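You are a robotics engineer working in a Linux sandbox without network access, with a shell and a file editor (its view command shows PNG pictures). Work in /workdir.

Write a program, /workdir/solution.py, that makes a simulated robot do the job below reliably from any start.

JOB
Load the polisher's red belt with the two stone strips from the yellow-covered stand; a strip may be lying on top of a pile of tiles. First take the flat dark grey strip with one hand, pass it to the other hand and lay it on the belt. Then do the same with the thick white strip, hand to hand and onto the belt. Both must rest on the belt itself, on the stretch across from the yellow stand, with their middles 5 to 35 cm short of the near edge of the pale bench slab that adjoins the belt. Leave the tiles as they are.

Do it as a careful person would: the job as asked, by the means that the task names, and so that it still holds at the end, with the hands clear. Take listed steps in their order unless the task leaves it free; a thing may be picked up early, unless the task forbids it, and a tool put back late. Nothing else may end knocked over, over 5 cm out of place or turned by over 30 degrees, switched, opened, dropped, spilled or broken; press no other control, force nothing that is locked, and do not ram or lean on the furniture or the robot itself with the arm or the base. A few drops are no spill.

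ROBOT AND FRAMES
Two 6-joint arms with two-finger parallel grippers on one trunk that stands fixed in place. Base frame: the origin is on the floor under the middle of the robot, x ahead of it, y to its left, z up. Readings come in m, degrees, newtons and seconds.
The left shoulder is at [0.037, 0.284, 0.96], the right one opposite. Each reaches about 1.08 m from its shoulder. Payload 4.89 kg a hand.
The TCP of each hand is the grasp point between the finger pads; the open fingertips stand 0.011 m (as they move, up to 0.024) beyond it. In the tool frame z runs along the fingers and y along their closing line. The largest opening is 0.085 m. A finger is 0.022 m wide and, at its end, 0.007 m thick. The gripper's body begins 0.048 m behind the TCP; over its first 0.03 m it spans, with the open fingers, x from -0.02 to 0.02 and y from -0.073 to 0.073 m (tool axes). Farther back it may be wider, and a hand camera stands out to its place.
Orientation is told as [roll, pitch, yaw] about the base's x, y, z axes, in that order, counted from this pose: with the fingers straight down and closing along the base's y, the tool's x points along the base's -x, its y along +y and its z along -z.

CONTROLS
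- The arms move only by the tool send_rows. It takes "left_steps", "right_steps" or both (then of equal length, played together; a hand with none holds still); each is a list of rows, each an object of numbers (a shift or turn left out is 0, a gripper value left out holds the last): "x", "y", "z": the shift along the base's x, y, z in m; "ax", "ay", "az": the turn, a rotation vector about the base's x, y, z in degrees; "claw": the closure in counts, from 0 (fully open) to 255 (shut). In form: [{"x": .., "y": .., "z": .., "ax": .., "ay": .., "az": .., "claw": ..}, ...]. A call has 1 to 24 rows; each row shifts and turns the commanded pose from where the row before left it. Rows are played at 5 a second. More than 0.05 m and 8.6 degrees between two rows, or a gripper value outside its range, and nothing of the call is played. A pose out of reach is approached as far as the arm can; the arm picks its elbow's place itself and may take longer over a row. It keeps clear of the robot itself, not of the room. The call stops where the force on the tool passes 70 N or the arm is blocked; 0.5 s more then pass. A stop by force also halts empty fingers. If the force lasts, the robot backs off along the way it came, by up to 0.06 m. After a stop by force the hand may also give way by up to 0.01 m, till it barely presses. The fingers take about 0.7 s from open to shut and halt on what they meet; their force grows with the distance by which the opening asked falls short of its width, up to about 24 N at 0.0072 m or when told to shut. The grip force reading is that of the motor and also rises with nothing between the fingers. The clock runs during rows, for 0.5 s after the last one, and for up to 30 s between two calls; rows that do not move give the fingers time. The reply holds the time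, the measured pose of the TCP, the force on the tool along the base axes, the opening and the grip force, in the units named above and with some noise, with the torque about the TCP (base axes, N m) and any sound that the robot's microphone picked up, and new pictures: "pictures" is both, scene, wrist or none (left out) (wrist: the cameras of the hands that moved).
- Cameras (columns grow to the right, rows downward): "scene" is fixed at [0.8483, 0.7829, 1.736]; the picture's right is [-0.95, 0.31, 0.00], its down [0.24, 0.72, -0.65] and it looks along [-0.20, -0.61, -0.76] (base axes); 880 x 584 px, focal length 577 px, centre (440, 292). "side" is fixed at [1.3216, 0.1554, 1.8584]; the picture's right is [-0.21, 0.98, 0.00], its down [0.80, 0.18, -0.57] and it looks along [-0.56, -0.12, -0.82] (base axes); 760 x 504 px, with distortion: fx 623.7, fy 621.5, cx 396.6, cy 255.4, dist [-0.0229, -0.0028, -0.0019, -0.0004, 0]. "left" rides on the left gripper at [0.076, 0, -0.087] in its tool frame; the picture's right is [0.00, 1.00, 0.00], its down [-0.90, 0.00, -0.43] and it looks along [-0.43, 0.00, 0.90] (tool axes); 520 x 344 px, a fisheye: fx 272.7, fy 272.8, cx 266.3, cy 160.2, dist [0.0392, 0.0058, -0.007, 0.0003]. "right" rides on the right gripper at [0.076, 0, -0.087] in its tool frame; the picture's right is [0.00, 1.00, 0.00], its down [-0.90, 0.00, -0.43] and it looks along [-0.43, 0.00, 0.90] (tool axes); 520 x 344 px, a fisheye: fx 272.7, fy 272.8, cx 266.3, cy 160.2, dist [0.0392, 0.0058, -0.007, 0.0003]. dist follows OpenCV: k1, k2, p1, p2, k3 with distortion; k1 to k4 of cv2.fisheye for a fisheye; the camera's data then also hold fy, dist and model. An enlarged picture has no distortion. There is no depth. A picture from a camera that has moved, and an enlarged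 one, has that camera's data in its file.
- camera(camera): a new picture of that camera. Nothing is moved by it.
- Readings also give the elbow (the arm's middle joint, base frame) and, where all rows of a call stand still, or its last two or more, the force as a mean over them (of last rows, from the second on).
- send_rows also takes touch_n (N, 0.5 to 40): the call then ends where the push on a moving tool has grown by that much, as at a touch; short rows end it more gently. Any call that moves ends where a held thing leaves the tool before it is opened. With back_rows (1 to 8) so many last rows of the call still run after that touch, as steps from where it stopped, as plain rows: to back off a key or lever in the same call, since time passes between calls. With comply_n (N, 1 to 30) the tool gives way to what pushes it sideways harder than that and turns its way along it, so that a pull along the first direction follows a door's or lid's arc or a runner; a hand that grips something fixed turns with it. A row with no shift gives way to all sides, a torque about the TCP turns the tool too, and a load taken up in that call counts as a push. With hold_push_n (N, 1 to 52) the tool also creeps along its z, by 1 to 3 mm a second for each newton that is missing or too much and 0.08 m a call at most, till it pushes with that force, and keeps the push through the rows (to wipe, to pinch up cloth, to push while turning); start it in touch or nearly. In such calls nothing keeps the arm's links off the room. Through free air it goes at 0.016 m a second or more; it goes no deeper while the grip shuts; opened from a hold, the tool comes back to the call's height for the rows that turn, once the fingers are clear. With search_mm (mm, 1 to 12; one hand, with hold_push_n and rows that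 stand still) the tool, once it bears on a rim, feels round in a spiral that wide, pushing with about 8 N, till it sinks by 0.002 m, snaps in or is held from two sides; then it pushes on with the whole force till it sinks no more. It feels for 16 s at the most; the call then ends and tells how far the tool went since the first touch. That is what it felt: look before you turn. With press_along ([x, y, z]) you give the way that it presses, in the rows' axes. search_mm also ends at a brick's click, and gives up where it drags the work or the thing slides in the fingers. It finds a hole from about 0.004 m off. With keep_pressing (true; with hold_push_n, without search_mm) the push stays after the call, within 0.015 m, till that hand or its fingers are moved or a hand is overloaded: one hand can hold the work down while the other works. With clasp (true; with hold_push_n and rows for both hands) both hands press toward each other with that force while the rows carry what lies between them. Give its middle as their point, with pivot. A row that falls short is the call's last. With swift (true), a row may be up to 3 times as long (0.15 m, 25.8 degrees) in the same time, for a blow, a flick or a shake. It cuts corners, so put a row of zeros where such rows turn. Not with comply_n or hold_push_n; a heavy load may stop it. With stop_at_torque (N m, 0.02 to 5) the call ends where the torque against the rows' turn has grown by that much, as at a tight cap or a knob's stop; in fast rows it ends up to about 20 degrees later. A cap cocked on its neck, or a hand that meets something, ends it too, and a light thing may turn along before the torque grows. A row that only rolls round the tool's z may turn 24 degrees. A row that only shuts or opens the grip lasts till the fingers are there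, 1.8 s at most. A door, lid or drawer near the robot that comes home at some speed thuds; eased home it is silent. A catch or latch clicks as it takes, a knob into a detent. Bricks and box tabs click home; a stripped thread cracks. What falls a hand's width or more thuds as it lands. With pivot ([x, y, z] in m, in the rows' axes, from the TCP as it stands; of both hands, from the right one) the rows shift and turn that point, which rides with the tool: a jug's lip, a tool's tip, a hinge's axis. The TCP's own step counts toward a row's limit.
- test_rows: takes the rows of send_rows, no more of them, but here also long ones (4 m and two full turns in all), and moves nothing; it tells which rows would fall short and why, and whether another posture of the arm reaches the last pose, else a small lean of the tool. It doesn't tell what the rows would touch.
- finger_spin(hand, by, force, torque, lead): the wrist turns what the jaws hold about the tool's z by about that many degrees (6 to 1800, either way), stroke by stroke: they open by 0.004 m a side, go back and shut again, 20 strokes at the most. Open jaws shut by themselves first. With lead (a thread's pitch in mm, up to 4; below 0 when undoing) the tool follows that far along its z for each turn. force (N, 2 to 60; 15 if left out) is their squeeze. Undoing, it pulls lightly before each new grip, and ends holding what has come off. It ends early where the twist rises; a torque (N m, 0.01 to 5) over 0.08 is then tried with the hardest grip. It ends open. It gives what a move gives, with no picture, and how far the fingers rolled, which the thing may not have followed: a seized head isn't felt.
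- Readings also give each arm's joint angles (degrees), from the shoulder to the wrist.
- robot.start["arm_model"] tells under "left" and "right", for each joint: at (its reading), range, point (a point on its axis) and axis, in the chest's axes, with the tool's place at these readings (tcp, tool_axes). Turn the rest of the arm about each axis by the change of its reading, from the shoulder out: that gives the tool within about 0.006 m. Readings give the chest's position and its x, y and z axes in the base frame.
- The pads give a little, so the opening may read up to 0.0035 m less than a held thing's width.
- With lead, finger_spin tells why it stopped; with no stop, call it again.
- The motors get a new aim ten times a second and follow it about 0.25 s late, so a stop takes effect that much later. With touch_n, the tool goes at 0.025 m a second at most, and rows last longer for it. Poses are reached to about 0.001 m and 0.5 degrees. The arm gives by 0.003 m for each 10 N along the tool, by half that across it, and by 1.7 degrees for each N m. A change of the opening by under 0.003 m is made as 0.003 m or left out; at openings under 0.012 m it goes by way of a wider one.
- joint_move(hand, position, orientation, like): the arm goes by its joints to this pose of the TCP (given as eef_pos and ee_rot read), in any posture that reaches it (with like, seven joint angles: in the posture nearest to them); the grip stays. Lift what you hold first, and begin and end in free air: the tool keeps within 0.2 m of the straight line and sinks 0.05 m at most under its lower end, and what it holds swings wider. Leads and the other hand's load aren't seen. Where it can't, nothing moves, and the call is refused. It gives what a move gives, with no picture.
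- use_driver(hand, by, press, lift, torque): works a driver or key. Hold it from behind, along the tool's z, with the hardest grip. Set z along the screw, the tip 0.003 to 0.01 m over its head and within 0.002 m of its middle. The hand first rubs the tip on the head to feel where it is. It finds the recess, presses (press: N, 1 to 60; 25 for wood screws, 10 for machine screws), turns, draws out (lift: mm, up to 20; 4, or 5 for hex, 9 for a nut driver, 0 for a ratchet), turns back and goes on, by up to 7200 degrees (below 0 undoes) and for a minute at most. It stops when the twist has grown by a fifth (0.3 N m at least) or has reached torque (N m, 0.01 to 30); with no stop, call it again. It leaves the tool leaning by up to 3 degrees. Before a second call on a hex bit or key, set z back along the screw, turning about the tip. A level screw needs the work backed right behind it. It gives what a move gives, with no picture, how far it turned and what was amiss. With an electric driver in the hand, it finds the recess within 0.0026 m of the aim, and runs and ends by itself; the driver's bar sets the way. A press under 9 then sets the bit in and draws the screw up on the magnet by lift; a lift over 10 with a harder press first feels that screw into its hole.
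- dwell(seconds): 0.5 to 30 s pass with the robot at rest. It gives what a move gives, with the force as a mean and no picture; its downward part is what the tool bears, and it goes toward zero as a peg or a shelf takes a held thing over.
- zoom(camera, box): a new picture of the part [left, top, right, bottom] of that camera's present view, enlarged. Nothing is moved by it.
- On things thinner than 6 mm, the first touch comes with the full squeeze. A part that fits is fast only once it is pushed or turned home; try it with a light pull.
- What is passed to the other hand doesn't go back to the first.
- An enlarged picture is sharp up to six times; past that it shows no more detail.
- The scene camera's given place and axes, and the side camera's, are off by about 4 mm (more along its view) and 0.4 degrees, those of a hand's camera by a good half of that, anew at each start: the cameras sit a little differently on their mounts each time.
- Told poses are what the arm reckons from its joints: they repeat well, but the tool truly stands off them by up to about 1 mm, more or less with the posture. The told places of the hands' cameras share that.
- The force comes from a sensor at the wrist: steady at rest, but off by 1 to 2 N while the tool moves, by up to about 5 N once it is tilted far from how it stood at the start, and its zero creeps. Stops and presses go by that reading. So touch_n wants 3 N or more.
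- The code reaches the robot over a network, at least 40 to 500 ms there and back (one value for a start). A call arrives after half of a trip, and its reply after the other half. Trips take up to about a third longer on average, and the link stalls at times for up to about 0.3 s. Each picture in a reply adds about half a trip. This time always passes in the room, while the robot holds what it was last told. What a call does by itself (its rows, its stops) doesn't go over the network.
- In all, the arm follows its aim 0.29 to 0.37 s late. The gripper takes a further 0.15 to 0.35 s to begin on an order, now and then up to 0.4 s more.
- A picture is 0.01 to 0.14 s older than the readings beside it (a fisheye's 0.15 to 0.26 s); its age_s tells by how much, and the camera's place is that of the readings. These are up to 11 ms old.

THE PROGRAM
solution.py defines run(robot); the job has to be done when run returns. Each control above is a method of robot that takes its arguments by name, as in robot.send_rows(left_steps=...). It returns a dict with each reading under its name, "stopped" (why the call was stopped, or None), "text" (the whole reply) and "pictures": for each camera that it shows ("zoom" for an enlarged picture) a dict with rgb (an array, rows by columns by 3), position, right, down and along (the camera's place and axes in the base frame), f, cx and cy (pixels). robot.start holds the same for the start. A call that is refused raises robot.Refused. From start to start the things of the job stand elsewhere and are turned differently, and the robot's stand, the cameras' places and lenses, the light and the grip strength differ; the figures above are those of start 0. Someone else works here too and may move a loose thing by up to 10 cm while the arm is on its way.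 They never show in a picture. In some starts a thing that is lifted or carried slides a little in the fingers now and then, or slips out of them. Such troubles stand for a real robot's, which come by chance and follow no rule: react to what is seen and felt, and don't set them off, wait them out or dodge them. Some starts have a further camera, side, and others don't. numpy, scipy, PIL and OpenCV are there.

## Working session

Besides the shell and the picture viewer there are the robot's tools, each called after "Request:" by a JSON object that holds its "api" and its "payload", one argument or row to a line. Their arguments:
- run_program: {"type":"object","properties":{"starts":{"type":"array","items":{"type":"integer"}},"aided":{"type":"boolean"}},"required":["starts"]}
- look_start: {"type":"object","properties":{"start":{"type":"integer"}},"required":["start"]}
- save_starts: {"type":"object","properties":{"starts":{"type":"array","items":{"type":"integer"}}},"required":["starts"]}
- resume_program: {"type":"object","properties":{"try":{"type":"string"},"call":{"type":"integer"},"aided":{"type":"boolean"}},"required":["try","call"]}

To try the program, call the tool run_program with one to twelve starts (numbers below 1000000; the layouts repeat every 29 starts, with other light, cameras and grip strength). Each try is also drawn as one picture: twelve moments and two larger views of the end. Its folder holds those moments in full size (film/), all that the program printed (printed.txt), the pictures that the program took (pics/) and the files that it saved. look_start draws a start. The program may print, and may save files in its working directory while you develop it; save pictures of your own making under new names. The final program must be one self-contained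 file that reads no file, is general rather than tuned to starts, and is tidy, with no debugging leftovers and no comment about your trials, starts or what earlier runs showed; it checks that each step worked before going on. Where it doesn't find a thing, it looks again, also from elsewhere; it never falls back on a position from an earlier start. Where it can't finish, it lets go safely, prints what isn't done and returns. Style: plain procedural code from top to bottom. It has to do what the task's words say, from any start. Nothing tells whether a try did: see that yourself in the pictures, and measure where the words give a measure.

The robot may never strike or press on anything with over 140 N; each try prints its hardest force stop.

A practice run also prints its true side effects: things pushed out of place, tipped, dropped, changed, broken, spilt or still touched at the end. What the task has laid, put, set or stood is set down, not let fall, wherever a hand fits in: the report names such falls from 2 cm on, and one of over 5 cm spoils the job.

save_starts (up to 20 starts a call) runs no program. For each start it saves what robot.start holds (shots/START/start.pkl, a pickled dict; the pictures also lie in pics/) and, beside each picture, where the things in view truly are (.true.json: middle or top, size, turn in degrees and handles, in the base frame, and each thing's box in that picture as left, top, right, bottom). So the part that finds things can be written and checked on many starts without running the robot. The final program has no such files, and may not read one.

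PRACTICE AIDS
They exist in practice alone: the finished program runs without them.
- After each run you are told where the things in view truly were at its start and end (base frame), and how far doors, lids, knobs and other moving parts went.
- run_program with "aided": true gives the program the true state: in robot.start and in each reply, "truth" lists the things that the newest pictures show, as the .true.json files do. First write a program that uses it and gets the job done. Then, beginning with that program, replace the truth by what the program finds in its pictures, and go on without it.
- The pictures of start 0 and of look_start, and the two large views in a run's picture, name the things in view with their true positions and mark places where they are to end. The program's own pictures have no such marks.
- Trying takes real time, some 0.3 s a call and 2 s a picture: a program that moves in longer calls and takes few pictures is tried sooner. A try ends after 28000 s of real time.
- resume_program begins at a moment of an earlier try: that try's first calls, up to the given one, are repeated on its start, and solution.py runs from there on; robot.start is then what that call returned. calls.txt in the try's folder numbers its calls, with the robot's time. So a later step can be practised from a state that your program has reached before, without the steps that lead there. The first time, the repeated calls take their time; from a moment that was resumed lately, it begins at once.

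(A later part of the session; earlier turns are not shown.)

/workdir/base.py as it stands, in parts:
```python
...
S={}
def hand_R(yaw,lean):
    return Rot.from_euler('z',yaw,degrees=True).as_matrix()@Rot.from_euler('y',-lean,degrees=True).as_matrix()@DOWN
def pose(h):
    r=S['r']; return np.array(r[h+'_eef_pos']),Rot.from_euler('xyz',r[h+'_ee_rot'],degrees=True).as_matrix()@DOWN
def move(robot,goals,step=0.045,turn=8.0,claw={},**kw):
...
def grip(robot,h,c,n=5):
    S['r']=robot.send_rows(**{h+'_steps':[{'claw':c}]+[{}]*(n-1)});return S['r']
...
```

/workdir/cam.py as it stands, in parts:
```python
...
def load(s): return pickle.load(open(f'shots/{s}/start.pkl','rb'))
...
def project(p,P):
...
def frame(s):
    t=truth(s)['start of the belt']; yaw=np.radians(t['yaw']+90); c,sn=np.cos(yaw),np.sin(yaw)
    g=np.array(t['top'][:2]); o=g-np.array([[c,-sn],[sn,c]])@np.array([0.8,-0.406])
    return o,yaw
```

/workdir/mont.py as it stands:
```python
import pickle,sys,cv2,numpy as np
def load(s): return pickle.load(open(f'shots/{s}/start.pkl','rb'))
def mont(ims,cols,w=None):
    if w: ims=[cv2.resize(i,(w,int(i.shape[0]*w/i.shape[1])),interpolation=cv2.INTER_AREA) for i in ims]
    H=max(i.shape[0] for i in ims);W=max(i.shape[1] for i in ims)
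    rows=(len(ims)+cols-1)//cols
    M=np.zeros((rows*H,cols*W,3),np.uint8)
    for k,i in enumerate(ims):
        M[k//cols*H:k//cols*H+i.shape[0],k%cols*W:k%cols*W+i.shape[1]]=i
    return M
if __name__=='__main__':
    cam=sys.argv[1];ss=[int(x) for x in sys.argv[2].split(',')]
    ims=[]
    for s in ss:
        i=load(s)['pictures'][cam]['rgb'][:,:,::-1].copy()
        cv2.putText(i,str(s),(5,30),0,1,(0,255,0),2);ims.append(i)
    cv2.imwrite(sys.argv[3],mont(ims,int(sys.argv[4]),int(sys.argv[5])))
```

Request:
{"api": "run_program", "payload": {
  "starts": [28]
}}

```text
start 28: the program ran to its end; ended at 73 s after 47 calls; force stops 0; side effects: none; picture: runs/005_start28/film.png
truly, at the start (base frame, m): broken stone strip middle [0.664, 0.409, 0.806], turned -98.0 degrees; start of the belt top [0.8, -0.406, 0.83], turned -90.0 degrees; stone strip middle [0.869, 0.415, 0.984], turned 0.0 degrees; raw tile middle [0.868, 0.422, 0.964], turned -85.0 degrees
truly, at the end (base frame, m): broken stone strip middle [0.664, 0.409, 0.806], turned -98.0 degrees; start of the belt top [0.8, -0.406, 0.83], turned -90.0 degrees; stone strip middle [0.869, 0.415, 0.984], turned 0.0 degrees; far guide roller middle [0.58, -0.456, 0.503], turned to 0.0 degrees (shut 0.0, open 360.0); near guide roller middle [0.57, -0.358, 0.503], turned to 0.0 degrees (shut 0.0, open 360.0); tail drum middle [0.365, -0.406, 0.652], turned to 0.0 degrees (shut 0.0, open 360.0); raw tile middle [0.868, 0.422, 0.964], turned -85.0 degrees; raw tile middle [0.877, 0.42, 0.954], turned -87.0 degrees; raw tile middle [0.873, 0.422, 0.944], turned -88.0 degrees; raw tile middle [0.871, 0.424, 0.934], turned -87.0 degrees; raw tile middle [0.868, 0.424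, 0.924], turned -88.0 degrees; raw tile middle [0.869, 0.419, 0.894], turned -89.0 degrees; raw tile middle [0.874, 0.419, 0.904], turned -87.0 degrees; raw tile middle [0.868, 0.418, 0.884], turned -87.0 degrees; raw tile middle [0.877, 0.422, 0.914], turned -88.0 degrees; raw tile middle [0.877, 0.419, 0.874], turned -86.0 degrees
truly, parts that move: far guide roller turns from 0 (shut) to 360 (open) degrees: 0 at the start, 0 to 0 on the way, 0 at the end; near guide roller turns from 0 (shut) to 360 (open) degrees: 0 at the start, 0 to 0 on the way, 0 at the end; tail drum turns from 0 (shut) to 360 (open) degrees: 0 at the start, 0 to 0 on the way, 0 at the end
5] open 0.0452 0.0 q [-12.6, 26.2, 0.0, 110.9, 154.6, 86.3, -11.8] stopped in row 8 (right hand): the force on the tool changed by as much as was asked; the commanded pose now lies on the row's line, as far along as the tool got
STOP stopped in row 7 (right hand): the force on the tool changed by as much as was asked; the commanded pose now lies on the row's line, as far along as the tool got
touch 195 18 t 64.8 right [0.7004, -0.4102, 0.8562] [-0.2, -17.9, 0.2] F [0.6, 0.8, 1.4] M [-0.12, 0.14, -0.04] open 0.0204 0.1 q [-12.6, 26.0, 0.0, 110.8, 154.3, 86.3, -12.2] stopped in row 7 (right hand): the force on the tool changed by as much as was asked; the commanded pose now lies on the row's line, as far along as the tool got
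STOP stopped in row 8 (right hand): the force on the tool changed by as much as was asked; the commanded pose now lies on the row's line, as far along as the tool got
touch 120 30 t 71.1 right [0.7003, -0.4097, 0.8541] [0.0, -30.1, 0.0] F [-0.3, 1.1, 1.6] M [-0.13, 0.0, -0.08] open 0.0452 0.0 q [-13.8, 27.1, 0.0, 118.6, 175.0, 83.1, -12.1] stopped in row 8 (right hand): the force on the tool changed by as much as was asked; the commanded pose now lies on the row's line, as far along as the tool got
{'stopped': None, 'text': 'left hand would fall short: row 1 (row 1: joint 3 at its end (1 is at the shoulder); short by 0.343 m and 0.0 degrees; no clear posture reaches the last pose from here)', 'left hand would fall short': 'row 1 (row 1: joint 3 at its end (1 is at the shoulder); short by 0.343 m and 0.0 degrees; no clear posture reaches the last pose from here)', 'pictures': {}}
{'stopped': None, 'text': 'every row is in reach', 'every row is in reach': '', 'pictures': {}}
{'stopped': None, 'text': 'left hand would fall short: row 2 (row 2: joint 6 at its end (1 is at the shoulder); short by 0.002 m and 88.0 degrees; another posture of the arm reaches the last pose)', 'left hand would fall short': 'row 2 (row 2: joint 6 at its end (1 is at the shoulder); short by 0.002 m and 88.0 degrees; another posture of the arm reaches the last pose)', 'pictures': {}}
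{'stopped': None, 'text': 'left hand would fall short: row 2 (row 2: joint 3 at its end (1 is at the shoulder); short by 0.161 m and 0.0 degrees; no clear posture reaches the last pose from here)', 'left hand would fall short': 'row 2 (row 2: joint 3 at its end (1 is at the shoulder); short by 0.161 m and 0.0 degrees; no clear posture reaches the last pose from here)', 'pictures': {}}
```

```bash
cd /workdir; grep -E "^(touch|p )" runs/005_start28/printed.txt | cut -c1-130; python3 -c "
from cam import *
from mont import mont
sh=pickle.load(open('runs/005_start28/shots.pkl','rb'))
ims=[]
for k,(p,(P,R)) in enumerate(sh):
    ax=R[:,0] if k<2 else R[:,1]
    res=0.0005
    a=np.arange(-0.15,0.15,res);b=np.arange(-0.33,0.05,res)
    A,B=np.meshgrid(a,b)
    uv=project(p,P+A[...,None]*ax+B[...,None]*R[:,2]).astype(np.float32)
    im=cv2.remap(p['rgb'],uv[...,0],uv[...,1],cv2.INTER_CUBIC)
    im=(255*(im/255.)**0.6).astype(np.uint8)[:,:,::-1].copy()
    for x in np.arange(-0.14,0.15,0.02):
        c=int((x+0.15)/res);im[::4,c]=(0,255,0);cv2.putText(im,'%d'%round(x*1000),(c,10),0,0.35,(0,255,0))
    for z in np.arange(-0.32,0.05,0.02):
        c=int((z+0.33)/res);im[c,::4]=(0,255,0);cv2.putText(im,'%d'%round(z*1000),(0,c),0,0.35,(0,255,0))
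    ims.append(im)
cv2.imwrite('v/m1.png',mont(ims,3))
"
```

```text
p t 6.0 left [0.6199, 0.1002, 0.9998] [0.1, 0.0, -21.0] F [0.5, 0.7, 0.1] M [-0.1, 0.08, 0.02] open 0.0452 0.0 q [17.8, 21.5, 0.0,
p t 9.7 left [0.6199, 0.1002, 0.9998] [0.1, 0.0, -21.0] F [0.4, 0.7, -0.1] M [-0.1, 0.07, 0.02] open 0.0211 0.2 q [17.8, 21.5, 0.0
p t 15.1 left [0.62, 0.1002, 0.9999] [-0.1, -0.2, -110.5] F [0.0, 0.3, -0.2] M [-0.05, -0.01, 0.01] open 0.0452 0.1 q [17.7, 21.5,
touch 0 0 t 24.3 right [0.6997, -0.4098, 0.8406] [0.0, 0.1, 0.0] F [-0.6, 1.1, 1.0] M [-0.12, -0.02, -0.01] open 0.0853 0.4 q [-11
touch 60 0 t 31.4 right [0.7006, -0.4101, 0.8475] [0.0, 0.1, 0.0] F [-0.3, 0.9, 1.1] M [-0.12, -0.05, 0.02] open 0.0653 0.2 q [-11
touch 120 0 t 38.3 right [0.7004, -0.4102, 0.8515] [0.0, -0.3, 0.0] F [-0.4, 0.7, 0.9] M [-0.11, 0.0, 0.02] open 0.0452 0.1 q [-11
touch 160 0 t 45.1 right [0.7002, -0.4103, 0.8532] [0.1, 0.2, 0.0] F [-0.3, 0.9, 0.8] M [-0.12, -0.05, 0.01] open 0.0323 0.0 q [-1
touch 195 0 t 51.7 right [0.7001, -0.4094, 0.854] [0.1, 0.2, 0.1] F [0.0, 0.4, 0.9] M [-0.09, -0.02, 0.01] open 0.0204 0.5 q [-11.
touch 120 18 t 58.2 right [0.6998, -0.4098, 0.8539] [-0.1, -17.9, -0.2] F [0.6, 0.9, 1.6] M [-0.12, 0.07, -0.05] open 0.0452 0.0 q
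touch 195 18 t 64.8 right [0.7004, -0.4102, 0.8562] [-0.2, -17.9, 0.2] F [0.6, 0.8, 1.4] M [-0.12, 0.14, -0.04] open 0.0204 0.1 q 
touch 120 30 t 71.1 right [0.7003, -0.4097, 0.8541] [0.0, -30.1, 0.0] F [-0.3, 1.1, 1.6] M [-0.13, 0.0, -0.08] open 0.0452 0.0 q [
```

View /workdir/v/m1.png

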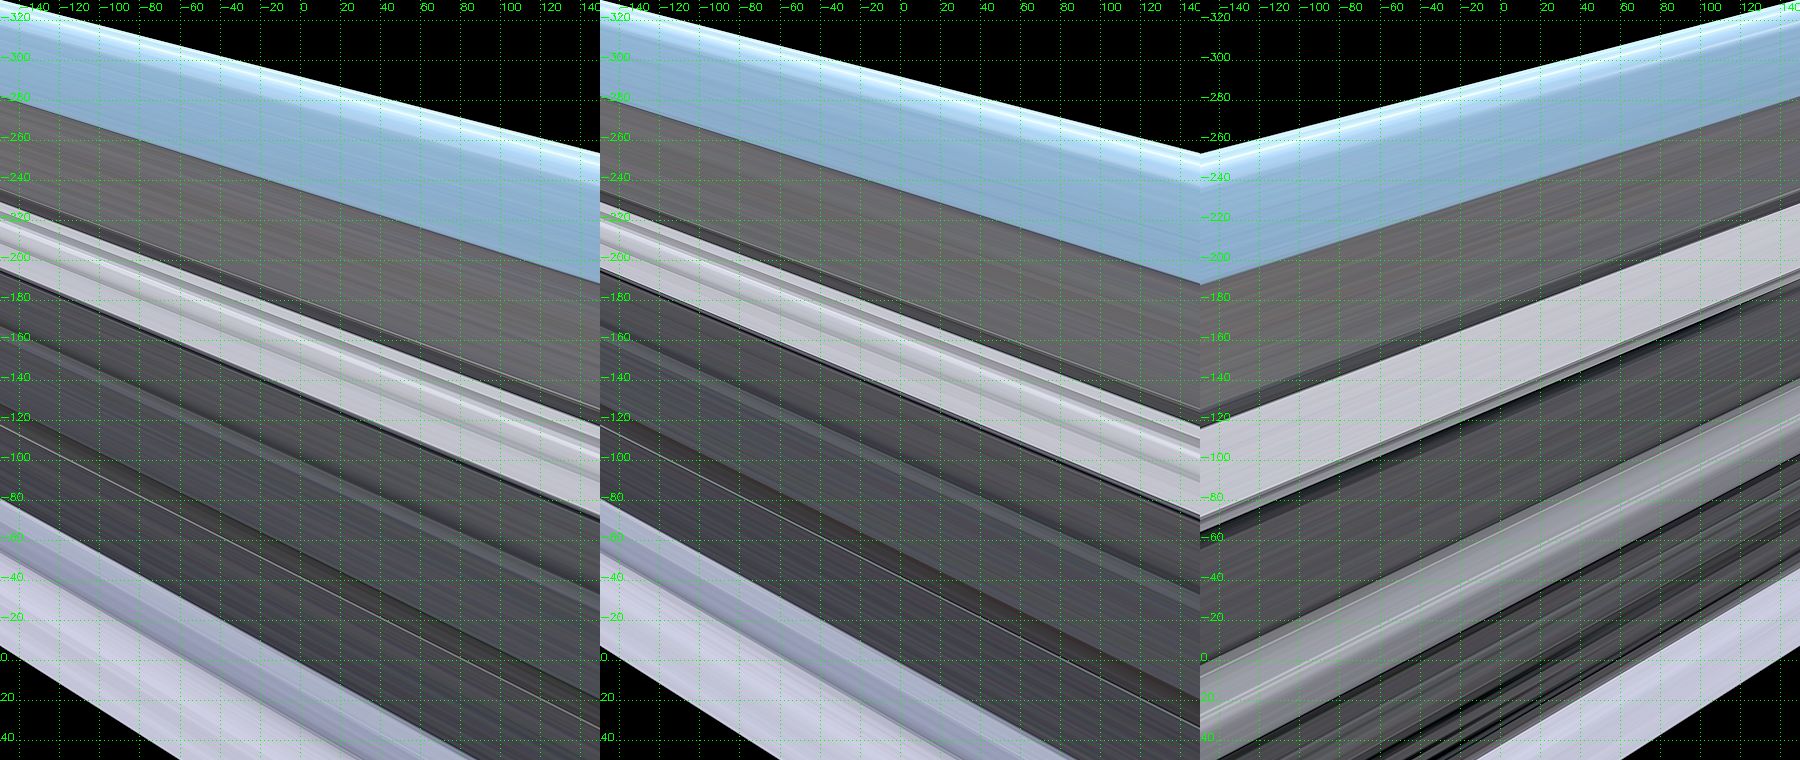

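```bash
cd /workdir; python3 -c "
from cam import *
from mont import mont
sh=pickle.load(open('runs/005_start28/shots.pkl','rb'))
ims=[]
for k,(p,(P,R)) in enumerate(sh):
    ax=R[:,1] if k<2 else R[:,0]
    res=0.0005
    a=np.arange(-0.15,0.15,res);b=np.arange(-0.33,0.05,res)
    A,B=np.meshgrid(a,b)
    uv=project(p,P+A[...,None]*ax+B[...,None]*R[:,2]).astype(np.float32)
    im=cv2.remap(p['rgb'],uv[...,0],uv[...,1],cv2.INTER_CUBIC)
    im=(255*(im/255.)**0.6).astype(np.uint8)[:,:,::-1].copy()
    for x in np.arange(-0.14,0.15,0.02):
        c=int((x+0.15)/res);im[::4,c]=(0,255,0);cv2.putText(im,'%d'%round(x*1000),(c,10),0,0.35,(0,255,0))
    for z in np.arange(-0.32,0.05,0.02):
        c=int((z+0.33)/res);im[c,::4]=(0,255,0);cv2.putText(im,'%d'%round(z*1000),(0,c),0,0.35,(0,255,0))
    ims.append(im)
cv2.imwrite('v/m1.png',mont(ims,3))
"
```

```text
(no output)
```

View /workdir/v/m1.png

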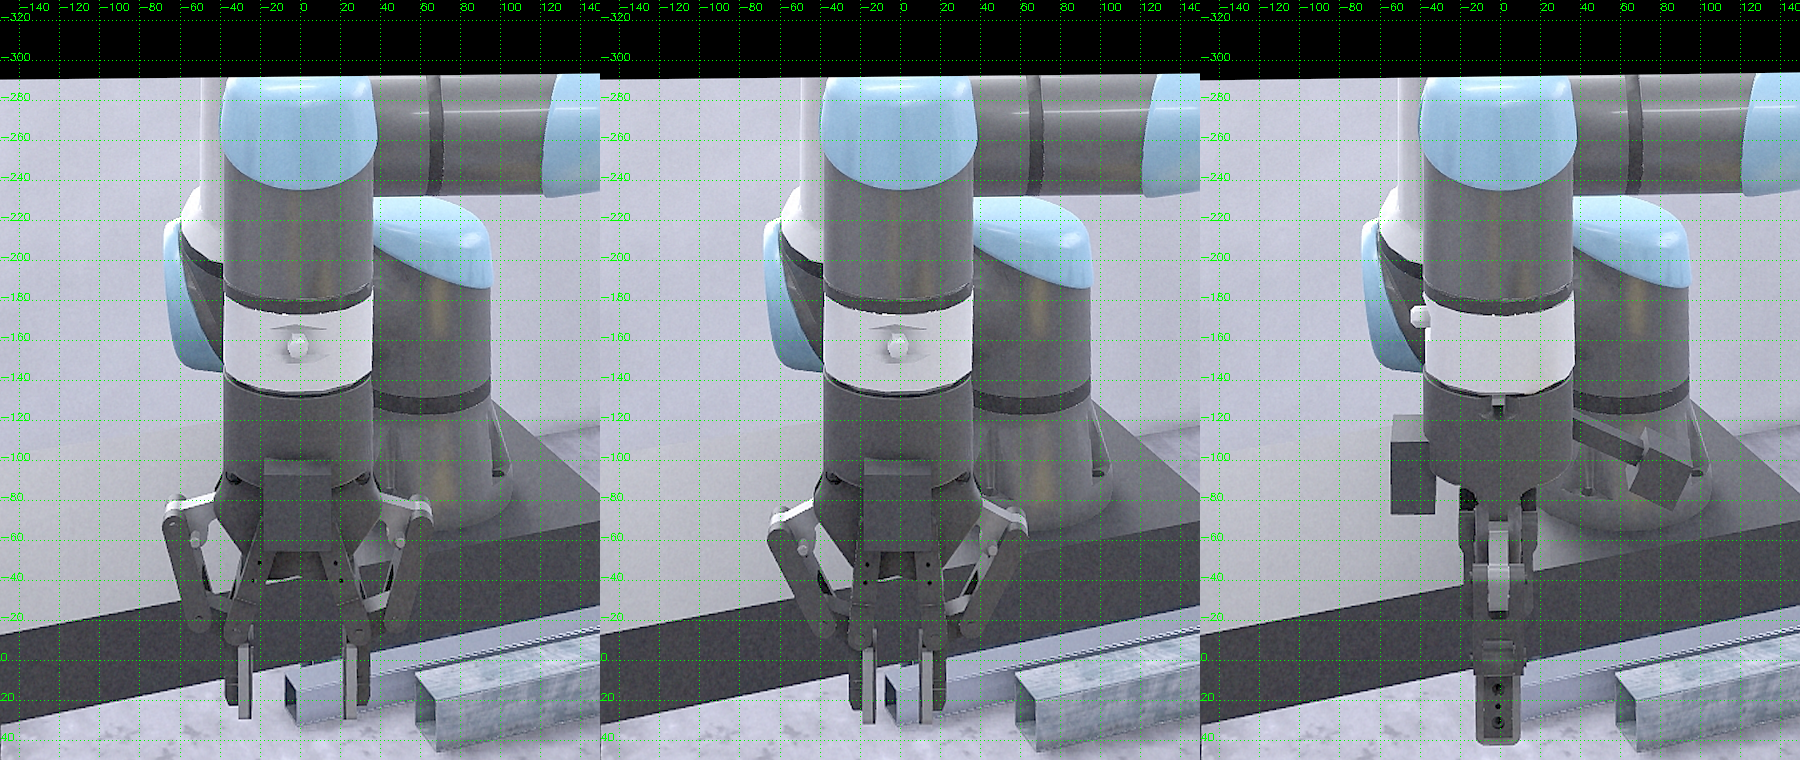

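```bash
cd /workdir; cat > col.py <<'E'
from cam import *
np.set_printoptions(precision=2,suppress=True,linewidth=200)
def samp(p,P):
    uv=project(p,P); h,w=p['rgb'].shape[:2]
    ok=(uv[:,0]>2)&(uv[:,0]<w-3)&(uv[:,1]>2)&(uv[:,1]<h-3)
    if ok.sum()<3: return None
    u=uv[ok].round().astype(int); return p['rgb'][u[:,1],u[:,0]]
for s in range(0,40):
    d=load(s);o,yaw=frame(s);c,sn=np.cos(yaw),np.sin(yaw)
    W=lambda pts,z: np.array([[o[0]+c*x-sn*y,o[1]+sn*x+c*y,z] for x,y in pts])
    out=f'{s:2d} '
    for cam in ['scene','side','left','right']:
        p=d['pictures'][cam]
        for P in (W([(x,y) for x in np.linspace(.65,1.2,30) for y in(.32,.33)],0.8),W([(x,y) for x in np.linspace(.5,1.1,30) for y in(-.39,-.42)],0.83)):
            v=samp(p,P)
            if v is None: out+=' '*13;continue
            hsv=cv2.cvtColor(v[None],cv2.COLOR_RGB2HSV)[0].astype(int)
            hsv=hsv[hsv[:,1]>60]
            if len(hsv)<3: out+=' '*13;continue
            out+='%3d %3d %3d, '%tuple(np.median(hsv,0))
        out+='| '
    print(out)
E
python3 col.py
```

```text
 0  23 142 251, 172 184 194, |  24 124 201, 172 188 157, |  25 110 220, 171 186 168, |  26 119 253, 172 183 211, | 
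 1  24 130 254, 172 181 181, |  24 137 234, 172 171 178, |  28 108 213, 170 179 159, |  27 127 196, 171 182 143, | 
 2  25 131 208, 171 172 161, |  25 117 227, 171 184 172, |  23 119 252, 172 186 193, |  25 122 223, 171 182 176, | 
 3  24 128 198, 171 173 157, |  26 118 244, 171 181 189, |  24 111 207, 171 187 155, |  23 139 186, 172 189 149, | 
 4  25 132 220, 172 179 163, |  24 139 222, 172 179 164, |  26 115 243, 171 181 166, |  25 130 226, 172 185 165, | 
 5  27 111 230, 169 178 177, |  25 113 245, 171 181 200, |  26  99 245, 171 181 193, |  26 107 241, 170 182 192, | 
 6  28  94 230, 170 176 197, |  27  99 252, 170 171 205, |  30  72 255, 171 182 230, |  26 102 243, 170 183 200, | 
 7  25 119 246, 171 168 190, |  25 123 226, 171 175 179, |  28  91 235, 170 179 190, |  25 117 225, 171 182 185, | 
 8  24 131 247, 171 178 179, |  26 120 215, 170 170 165, |  25 111 247, 171 185 173, |  27 121 195, 170 182 152, | 
 9  24 117 254, 173 187 196, |  28 120 255, 172 171 209, |  28  95 249, 171 181 185, |  24 130 222, 172 186 172, | 
10  25 128 230, 172 173 181, |  23 136 246, 172 184 186, |  25 108 242, 172 183 184, |  27 116 253, 171 182 192, | 
11  26 106 230, 170 183 164, |  24 128 228, 171 184 172, |  25  99 237, 170 182 178, |  24 126 216, 171 185 171, | 
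12  24 123 210, 172 188 164, |  26 126 219, 171 174 164, |  26 111 251, 171 176 207, |  26 121 254, 172 183 199, | 
13  25 117 251, 170 170 195, |  28 104 254, 170 179 200, |  30  70 255, 169 170 214, |  30  92 255, 169 178 210, | 
14  27 107 254, 170 179 205, |  26 109 235, 170 168 192, |  27  98 221, 170 176 180, |  25 111 209, 170 183 175, | 
15  24 125 235, 172 172 192, |  24 129 255, 172 185 198, |  25  99 242, 171 184 186, |  27 112 255, 172 182 210, | 
16  27 113 222, 170 165 183, |  25 123 233, 171 171 189, |  24 124 225, 171 156 177, |              172 184 195, | 
17  25 122 239, 172 182 184, |  25 124 240, 173 174 187, |  24 111 243, 173 183 197, |  26 116 247, 172 181 199, | 
18  23 140 201, 172 186 151, |  23 131 204, 172 176 153, |  25 117 250, 171 182 180, |  24 128 211, 171 185 158, | 
19  25 129 209, 171 175 154, |  24 132 221, 172 181 158, |  24 118 220, 171 181 156, |  23 143 197, 172 186 145, | 
20  23 128 210, 171 176 152, | 111  67 191, 170 178 181, |  26 104 232, 171 180 166, |  25 119 232, 170 180 180, | 
21  24 139 238, 173 173 182, |  24 135 245, 172 181 189, |  29  92 236, 172 179 198, |  27 110 237, 171 182 197, | 
22  26 110 240, 171 180 180, |  27 121 255, 172 174 207, |  26 108 245, 171 181 191, |  26 119 243, 171 179 186, | 
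23  24 118 220, 170 185 158, |  23 126 222, 171 175 168, |  29  86 215, 168 176 166, |  26 111 213, 169 180 163, | 
24  27 122 217, 170 172 169, |  25 126 205, 172 172 159, |  23 122 231, 172 183 172, |  26 121 204, 170 181 156, | 
25  25 124 221, 171 177 168, |  24 134 211, 172 174 162, |  24 120 231, 172 187 173, |  25 137 204, 172 185 158, | 
26  28 104 236, 170 168 202, |  30  88 255, 171 177 227, |  29  86 255, 171 178 207, |  26 107 245, 171 182 198, | 
27  27 117 211, 170 168 165, |  26 117 238, 171 169 183, |  26 104 229, 171 182 183, |  25 116 254, 171 181 195, | 
28  25 125 254, 171 171 197, |  24 112 244, 170 174 198, |  24 104 236, 172 186 188, |  27 110 255, 171 182 207, | 
29  25 121 234, 171 176 179, |  22 136 249, 172 190 186, |  29  95 237, 168 174 175, |  24 127 219, 171 187 164, | 
30  26 110 236, 170 170 180, |  25 120 235, 170 179 181, |  24 108 248, 171 180 193, |  24 122 206, 170 185 166, | 
31  28 112 230, 170 168 174, |  28 111 230, 170 180 159, |  27  94 227, 170 183 178, |  24 127 232, 171 184 173, | 
32  25 122 236, 172 173 180, |  27 131 254, 172 172 202, |  26 102 249, 171 184 191, |  26 128 230, 172 181 181, | 
33  25 125 216, 170 169 170, |  24 117 217, 170 188 156, |  27  99 235, 170 181 173, |  26 124 228, 171 183 165, | 
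34  25 132 243, 171 180 181, |  25 130 246, 172 170 190, |  25 108 246, 172 181 182, |  26 122 255, 172 182 206, | 
35  24 125 239, 171 177 177, | 113  67 204, 170 171 147, |  26 103 249, 169 171 187, |  25 122 196, 170 182 143, | 
36  24 130 233, 172 176 181, |  25 119 229, 171 171 172, |  24 117 233, 172 189 171, |  24 129 246, 172 187 180, | 
37  23 139 226, 172 175 171, |  23 128 240, 172 172 181, |  26 100 254, 171 181 192, |  22 142 239, 173 190 185, | 
38  24 121 242, 171 177 194, |  28 105 226, 170 173 181, |  25  98 243, 171 181 196, |  25 113 237, 171 183 181, | 
39  25 121 253, 172 171 186, |  25 128 208, 172 178 164, |  24 114 248, 171 181 182, |  25 126 204, 171 182 158, | 
```

```bash
cd /workdir; cat base.py > solution.py; cat >> solution.py <<'E'
LOG=[]
T={}
def note(tag,r=None):
    r=r or S['r']
    for t in r.get('truth',[]): T[t['name']]=t
    LOG.append(dict(tag=tag,pics=r['pictures'],truth=r.get('truth'),read={k:v for k,v in S['r'].items() if k not in('pictures','truth','text')}))
def snap(robot,tag,c):
    r=robot.camera(camera=c);note(tag,r);return r
def inhand(tag,h,name):
    t=T[name];p,R=pose(h);r=S['r']
    print(f"{tag:10s} t={r['t']:6.1f} {name[:6]} c={t['centre']} yaw={t['yaw']} tilt={t['tilt']} rel={(1000*R.T@(np.array(t['centre'])-p)).round()} open={r[h+'_opening']} ff={r[h+'_finger_force']} F={r[h+'_ft_force']} M={r[h+'_moment']}", r['stopped'] or '', [k for k in r if 'sound' in k or 'hear' in k])
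    base=('t:','left_','right_','chest','left joints','right joints','pictures')
    for l in r['text'].split('\n'):
        if not l.startswith(base) and 'as much as was asked' not in l: print('      TEXT',l)
def unit(a): return np.array([np.cos(np.radians(a)),np.sin(np.radians(a)),0])
Z=np.array([0,0,1.])
def claw(o): return int(round(255*(1-o/0.0852)))
def run(robot):
    try: job(robot)
    finally: pickle.dump(LOG,open('log.pkl','wb'))
def job(robot):
    S['r']=robot.start;note('start')
    b=T['start of the belt'];by=b['yaw']+90;U=unit(by);V=unit(by+90);G=np.array(b['top'])
    W=lambda u,v,z: G*[1,1,0]+(u-0.8)*U+(v+0.406)*V+z*Z
    L=[(0.64,0.46,1.17),(0.74,0.34,1.15),(0.74,0.55,1.15),(0.80,0.44,1.12)]
    Rr=[(0.68,-0.40,1.13),(0.76,-0.25,1.10),(0.74,-0.48,1.10),(0.68,-0.33,1.13)]
    for a,c in zip(L,Rr):
        move(robot,{'left':(W(*a),hand_R(by,0)),'right':(W(*c),hand_R(by,12))},pictures='wrist');note('survey')
    for name,w,h,side in [('broken stone strip',0.02,0.012,-0.025),('stone strip',0.026,0.03,0.022)]:
        if name=='stone strip':
            for a in L[1:]:
                move(robot,{'left':(W(*a),hand_R(by,0))},pictures='wrist');note('survey2')
        for attempt in range(4):
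            snap(robot,'scene','scene')
            t=T[name];c=np.array(t['centre']);inhand('plan','left',name)
            if c[2]<0.7: return
            yaw=(t['yaw']-by+90)%180-90
            if name!='stone strip':
                yaw=(t['yaw']-by)%180
                if yaw>97 and (c-W(0.8,0.415,0))@U<-0.11: yaw-=180
                lean=18 if (c-W(0.8,0.415,0))@U<-0.11 else 30
            else: lean=18
            yaw+=by
            R=hand_R(yaw,lean);back=R[:,0]*[1,1,0];back/=np.linalg.norm(back)
            low=0.0215*np.cos(np.radians(lean))+0.011*np.sin(np.radians(lean))
            g=c+0.03*back+Z*(low-h/2)
            p,_=pose('left')
            move(robot,{'left':(np.r_[(g-0.1*R[:,2])[:2],1.12],R)},claw={'left':claw(w+0.025)},pictures='wrist');note('high');inhand('high','left',name)
            if np.linalg.norm(np.array(T[name]['centre'])-c)>0.004: print('MOVED');continue
            move(robot,{'left':(g-0.1*R[:,2],R)},pictures='wrist');note('hover');inhand('hover','left',name)
            if np.linalg.norm(np.array(T[name]['centre'])-c)>0.004: print('MOVED');move(robot,{'left':(np.r_[(g-0.1*R[:,2])[:2],1.12],R)});continue
            move(robot,{'left':(g+Z*(h+0.012),R)},pictures='wrist');note('low');inhand('low','left',name)
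            if np.linalg.norm(np.array(T[name]['centre'])-c)>0.004: print('MOVED');move(robot,{'left':(np.r_[(g-0.1*R[:,2])[:2],1.12],R)});continue
            move(robot,{'left':(g-Z*0.006,R)},step=0.004,touch_n=4);p,_=pose('left');print('touch err',p[2]-g[2])
            move(robot,{'left':(p+Z*0.004,R)})
            grip(robot,'left',255);snap(robot,'gripped','left');inhand('gripped','left',name)
            p,_=pose('left')
            move(robot,{'left':(p+Z*0.03,R)},step=0.01,pictures='wrist');note('lift');inhand('lift','left',name)
            if S['r']['left_opening']>0.01:
                move(robot,{'left':(np.r_[(p-0.1*R[:,2])[:2],max(1.08,p[2]+0.06)],R)},step=0.03,pictures='wrist');note('lift2');inhand('lift2','left',name)
            if S['r']['left_opening']>0.01: break
            print('LOST');snap(robot,'scene','scene');inhand('lost','left',name)
            move(robot,{'left':(np.r_[(p-0.1*R[:,2])[:2],1.12],R)},claw={'left':0})
        H=np.array([0.52,0,1.08])
        RR=hand_R(90,18);RL=hand_R(-90,lean)
        move(robot,{'right':(H+[0.09,-0.15,0.08],RR)},claw={'right':0})
        ym=(yaw-90)/2;p,_=pose('left')
        move(robot,{'left':((p+H)/2,hand_R(ym,lean))},step=0.03,turn=6,pictures='wrist');note('carry');inhand('carry','left',name)
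        if S['r']['left_opening']>0.01:
            move(robot,{'left':(H+[0,0.03,0],RL)},step=0.03,turn=6,pictures='wrist');note('ho_left');inhand('ho','left',name)
        if S['r']['left_opening']<0.01: print('LOST');snap(robot,'scene','scene');snap(robot,'scene','side');inhand('lost','left',name);return
        snap(robot,'ho_right','right')
        move(robot,{'right':(H+[-0.09,-0.15,0.08],RR)},pictures='wrist');note('ho_right')
        move(robot,{'right':(H+[0,-0.07,0.07],RR)},claw={'right':claw(w+0.025)},pictures='wrist');note('ho_right');inhand('ho2','left',name)
        c=np.array(T[name]['centre'])
        low=0.024*np.cos(np.radians(18))+0.011*np.sin(np.radians(18))
        g=c+[0,-0.03,low-h/2-0.001]
        move(robot,{'right':(g,RR)},step=0.01,touch_n=6)
        grip(robot,'right',255);snap(robot,'both','right');inhand('both','right',name)
        grip(robot,'left',claw(w+0.03));inhand('letgo','right',name)
        move(robot,{'left':(H+[0,0.1,0.08],RL)});snap(robot,'taken','right');inhand('taken','right',name)
        R=hand_R(by,18);g=W(0.78,-0.406+side,0.83+low)
        move(robot,{'right':(g+0.12*Z,R)},step=0.03,turn=6,pictures='wrist');note('over');inhand('over','right',name)
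        move(robot,{'right':(g+0.02*Z,R)},step=0.02,pictures='wrist');note('over2');inhand('over2','right',name)
        move(robot,{'right':(g-0.02*Z,R)},step=0.003,touch_n=8 if h>0.02 else 5,pictures='wrist');note('down');inhand('down','right',name)
        grip(robot,'right',claw(w+0.012))
        p,_=pose('right')
        move(robot,{'right':(p+0.1*Z,R)},step=0.02,pictures='wrist');note('laid');inhand('laid','right',name)
        move(robot,{'right':(W(0.70,-0.36,1.08),hand_R(by,5))},claw={'right':0},pictures='wrist');note('check')
        move(robot,{'right':(W(0.70,-0.46,1.08),hand_R(by,5))},pictures='wrist');note('check')
E
```

```text
(no output)
```

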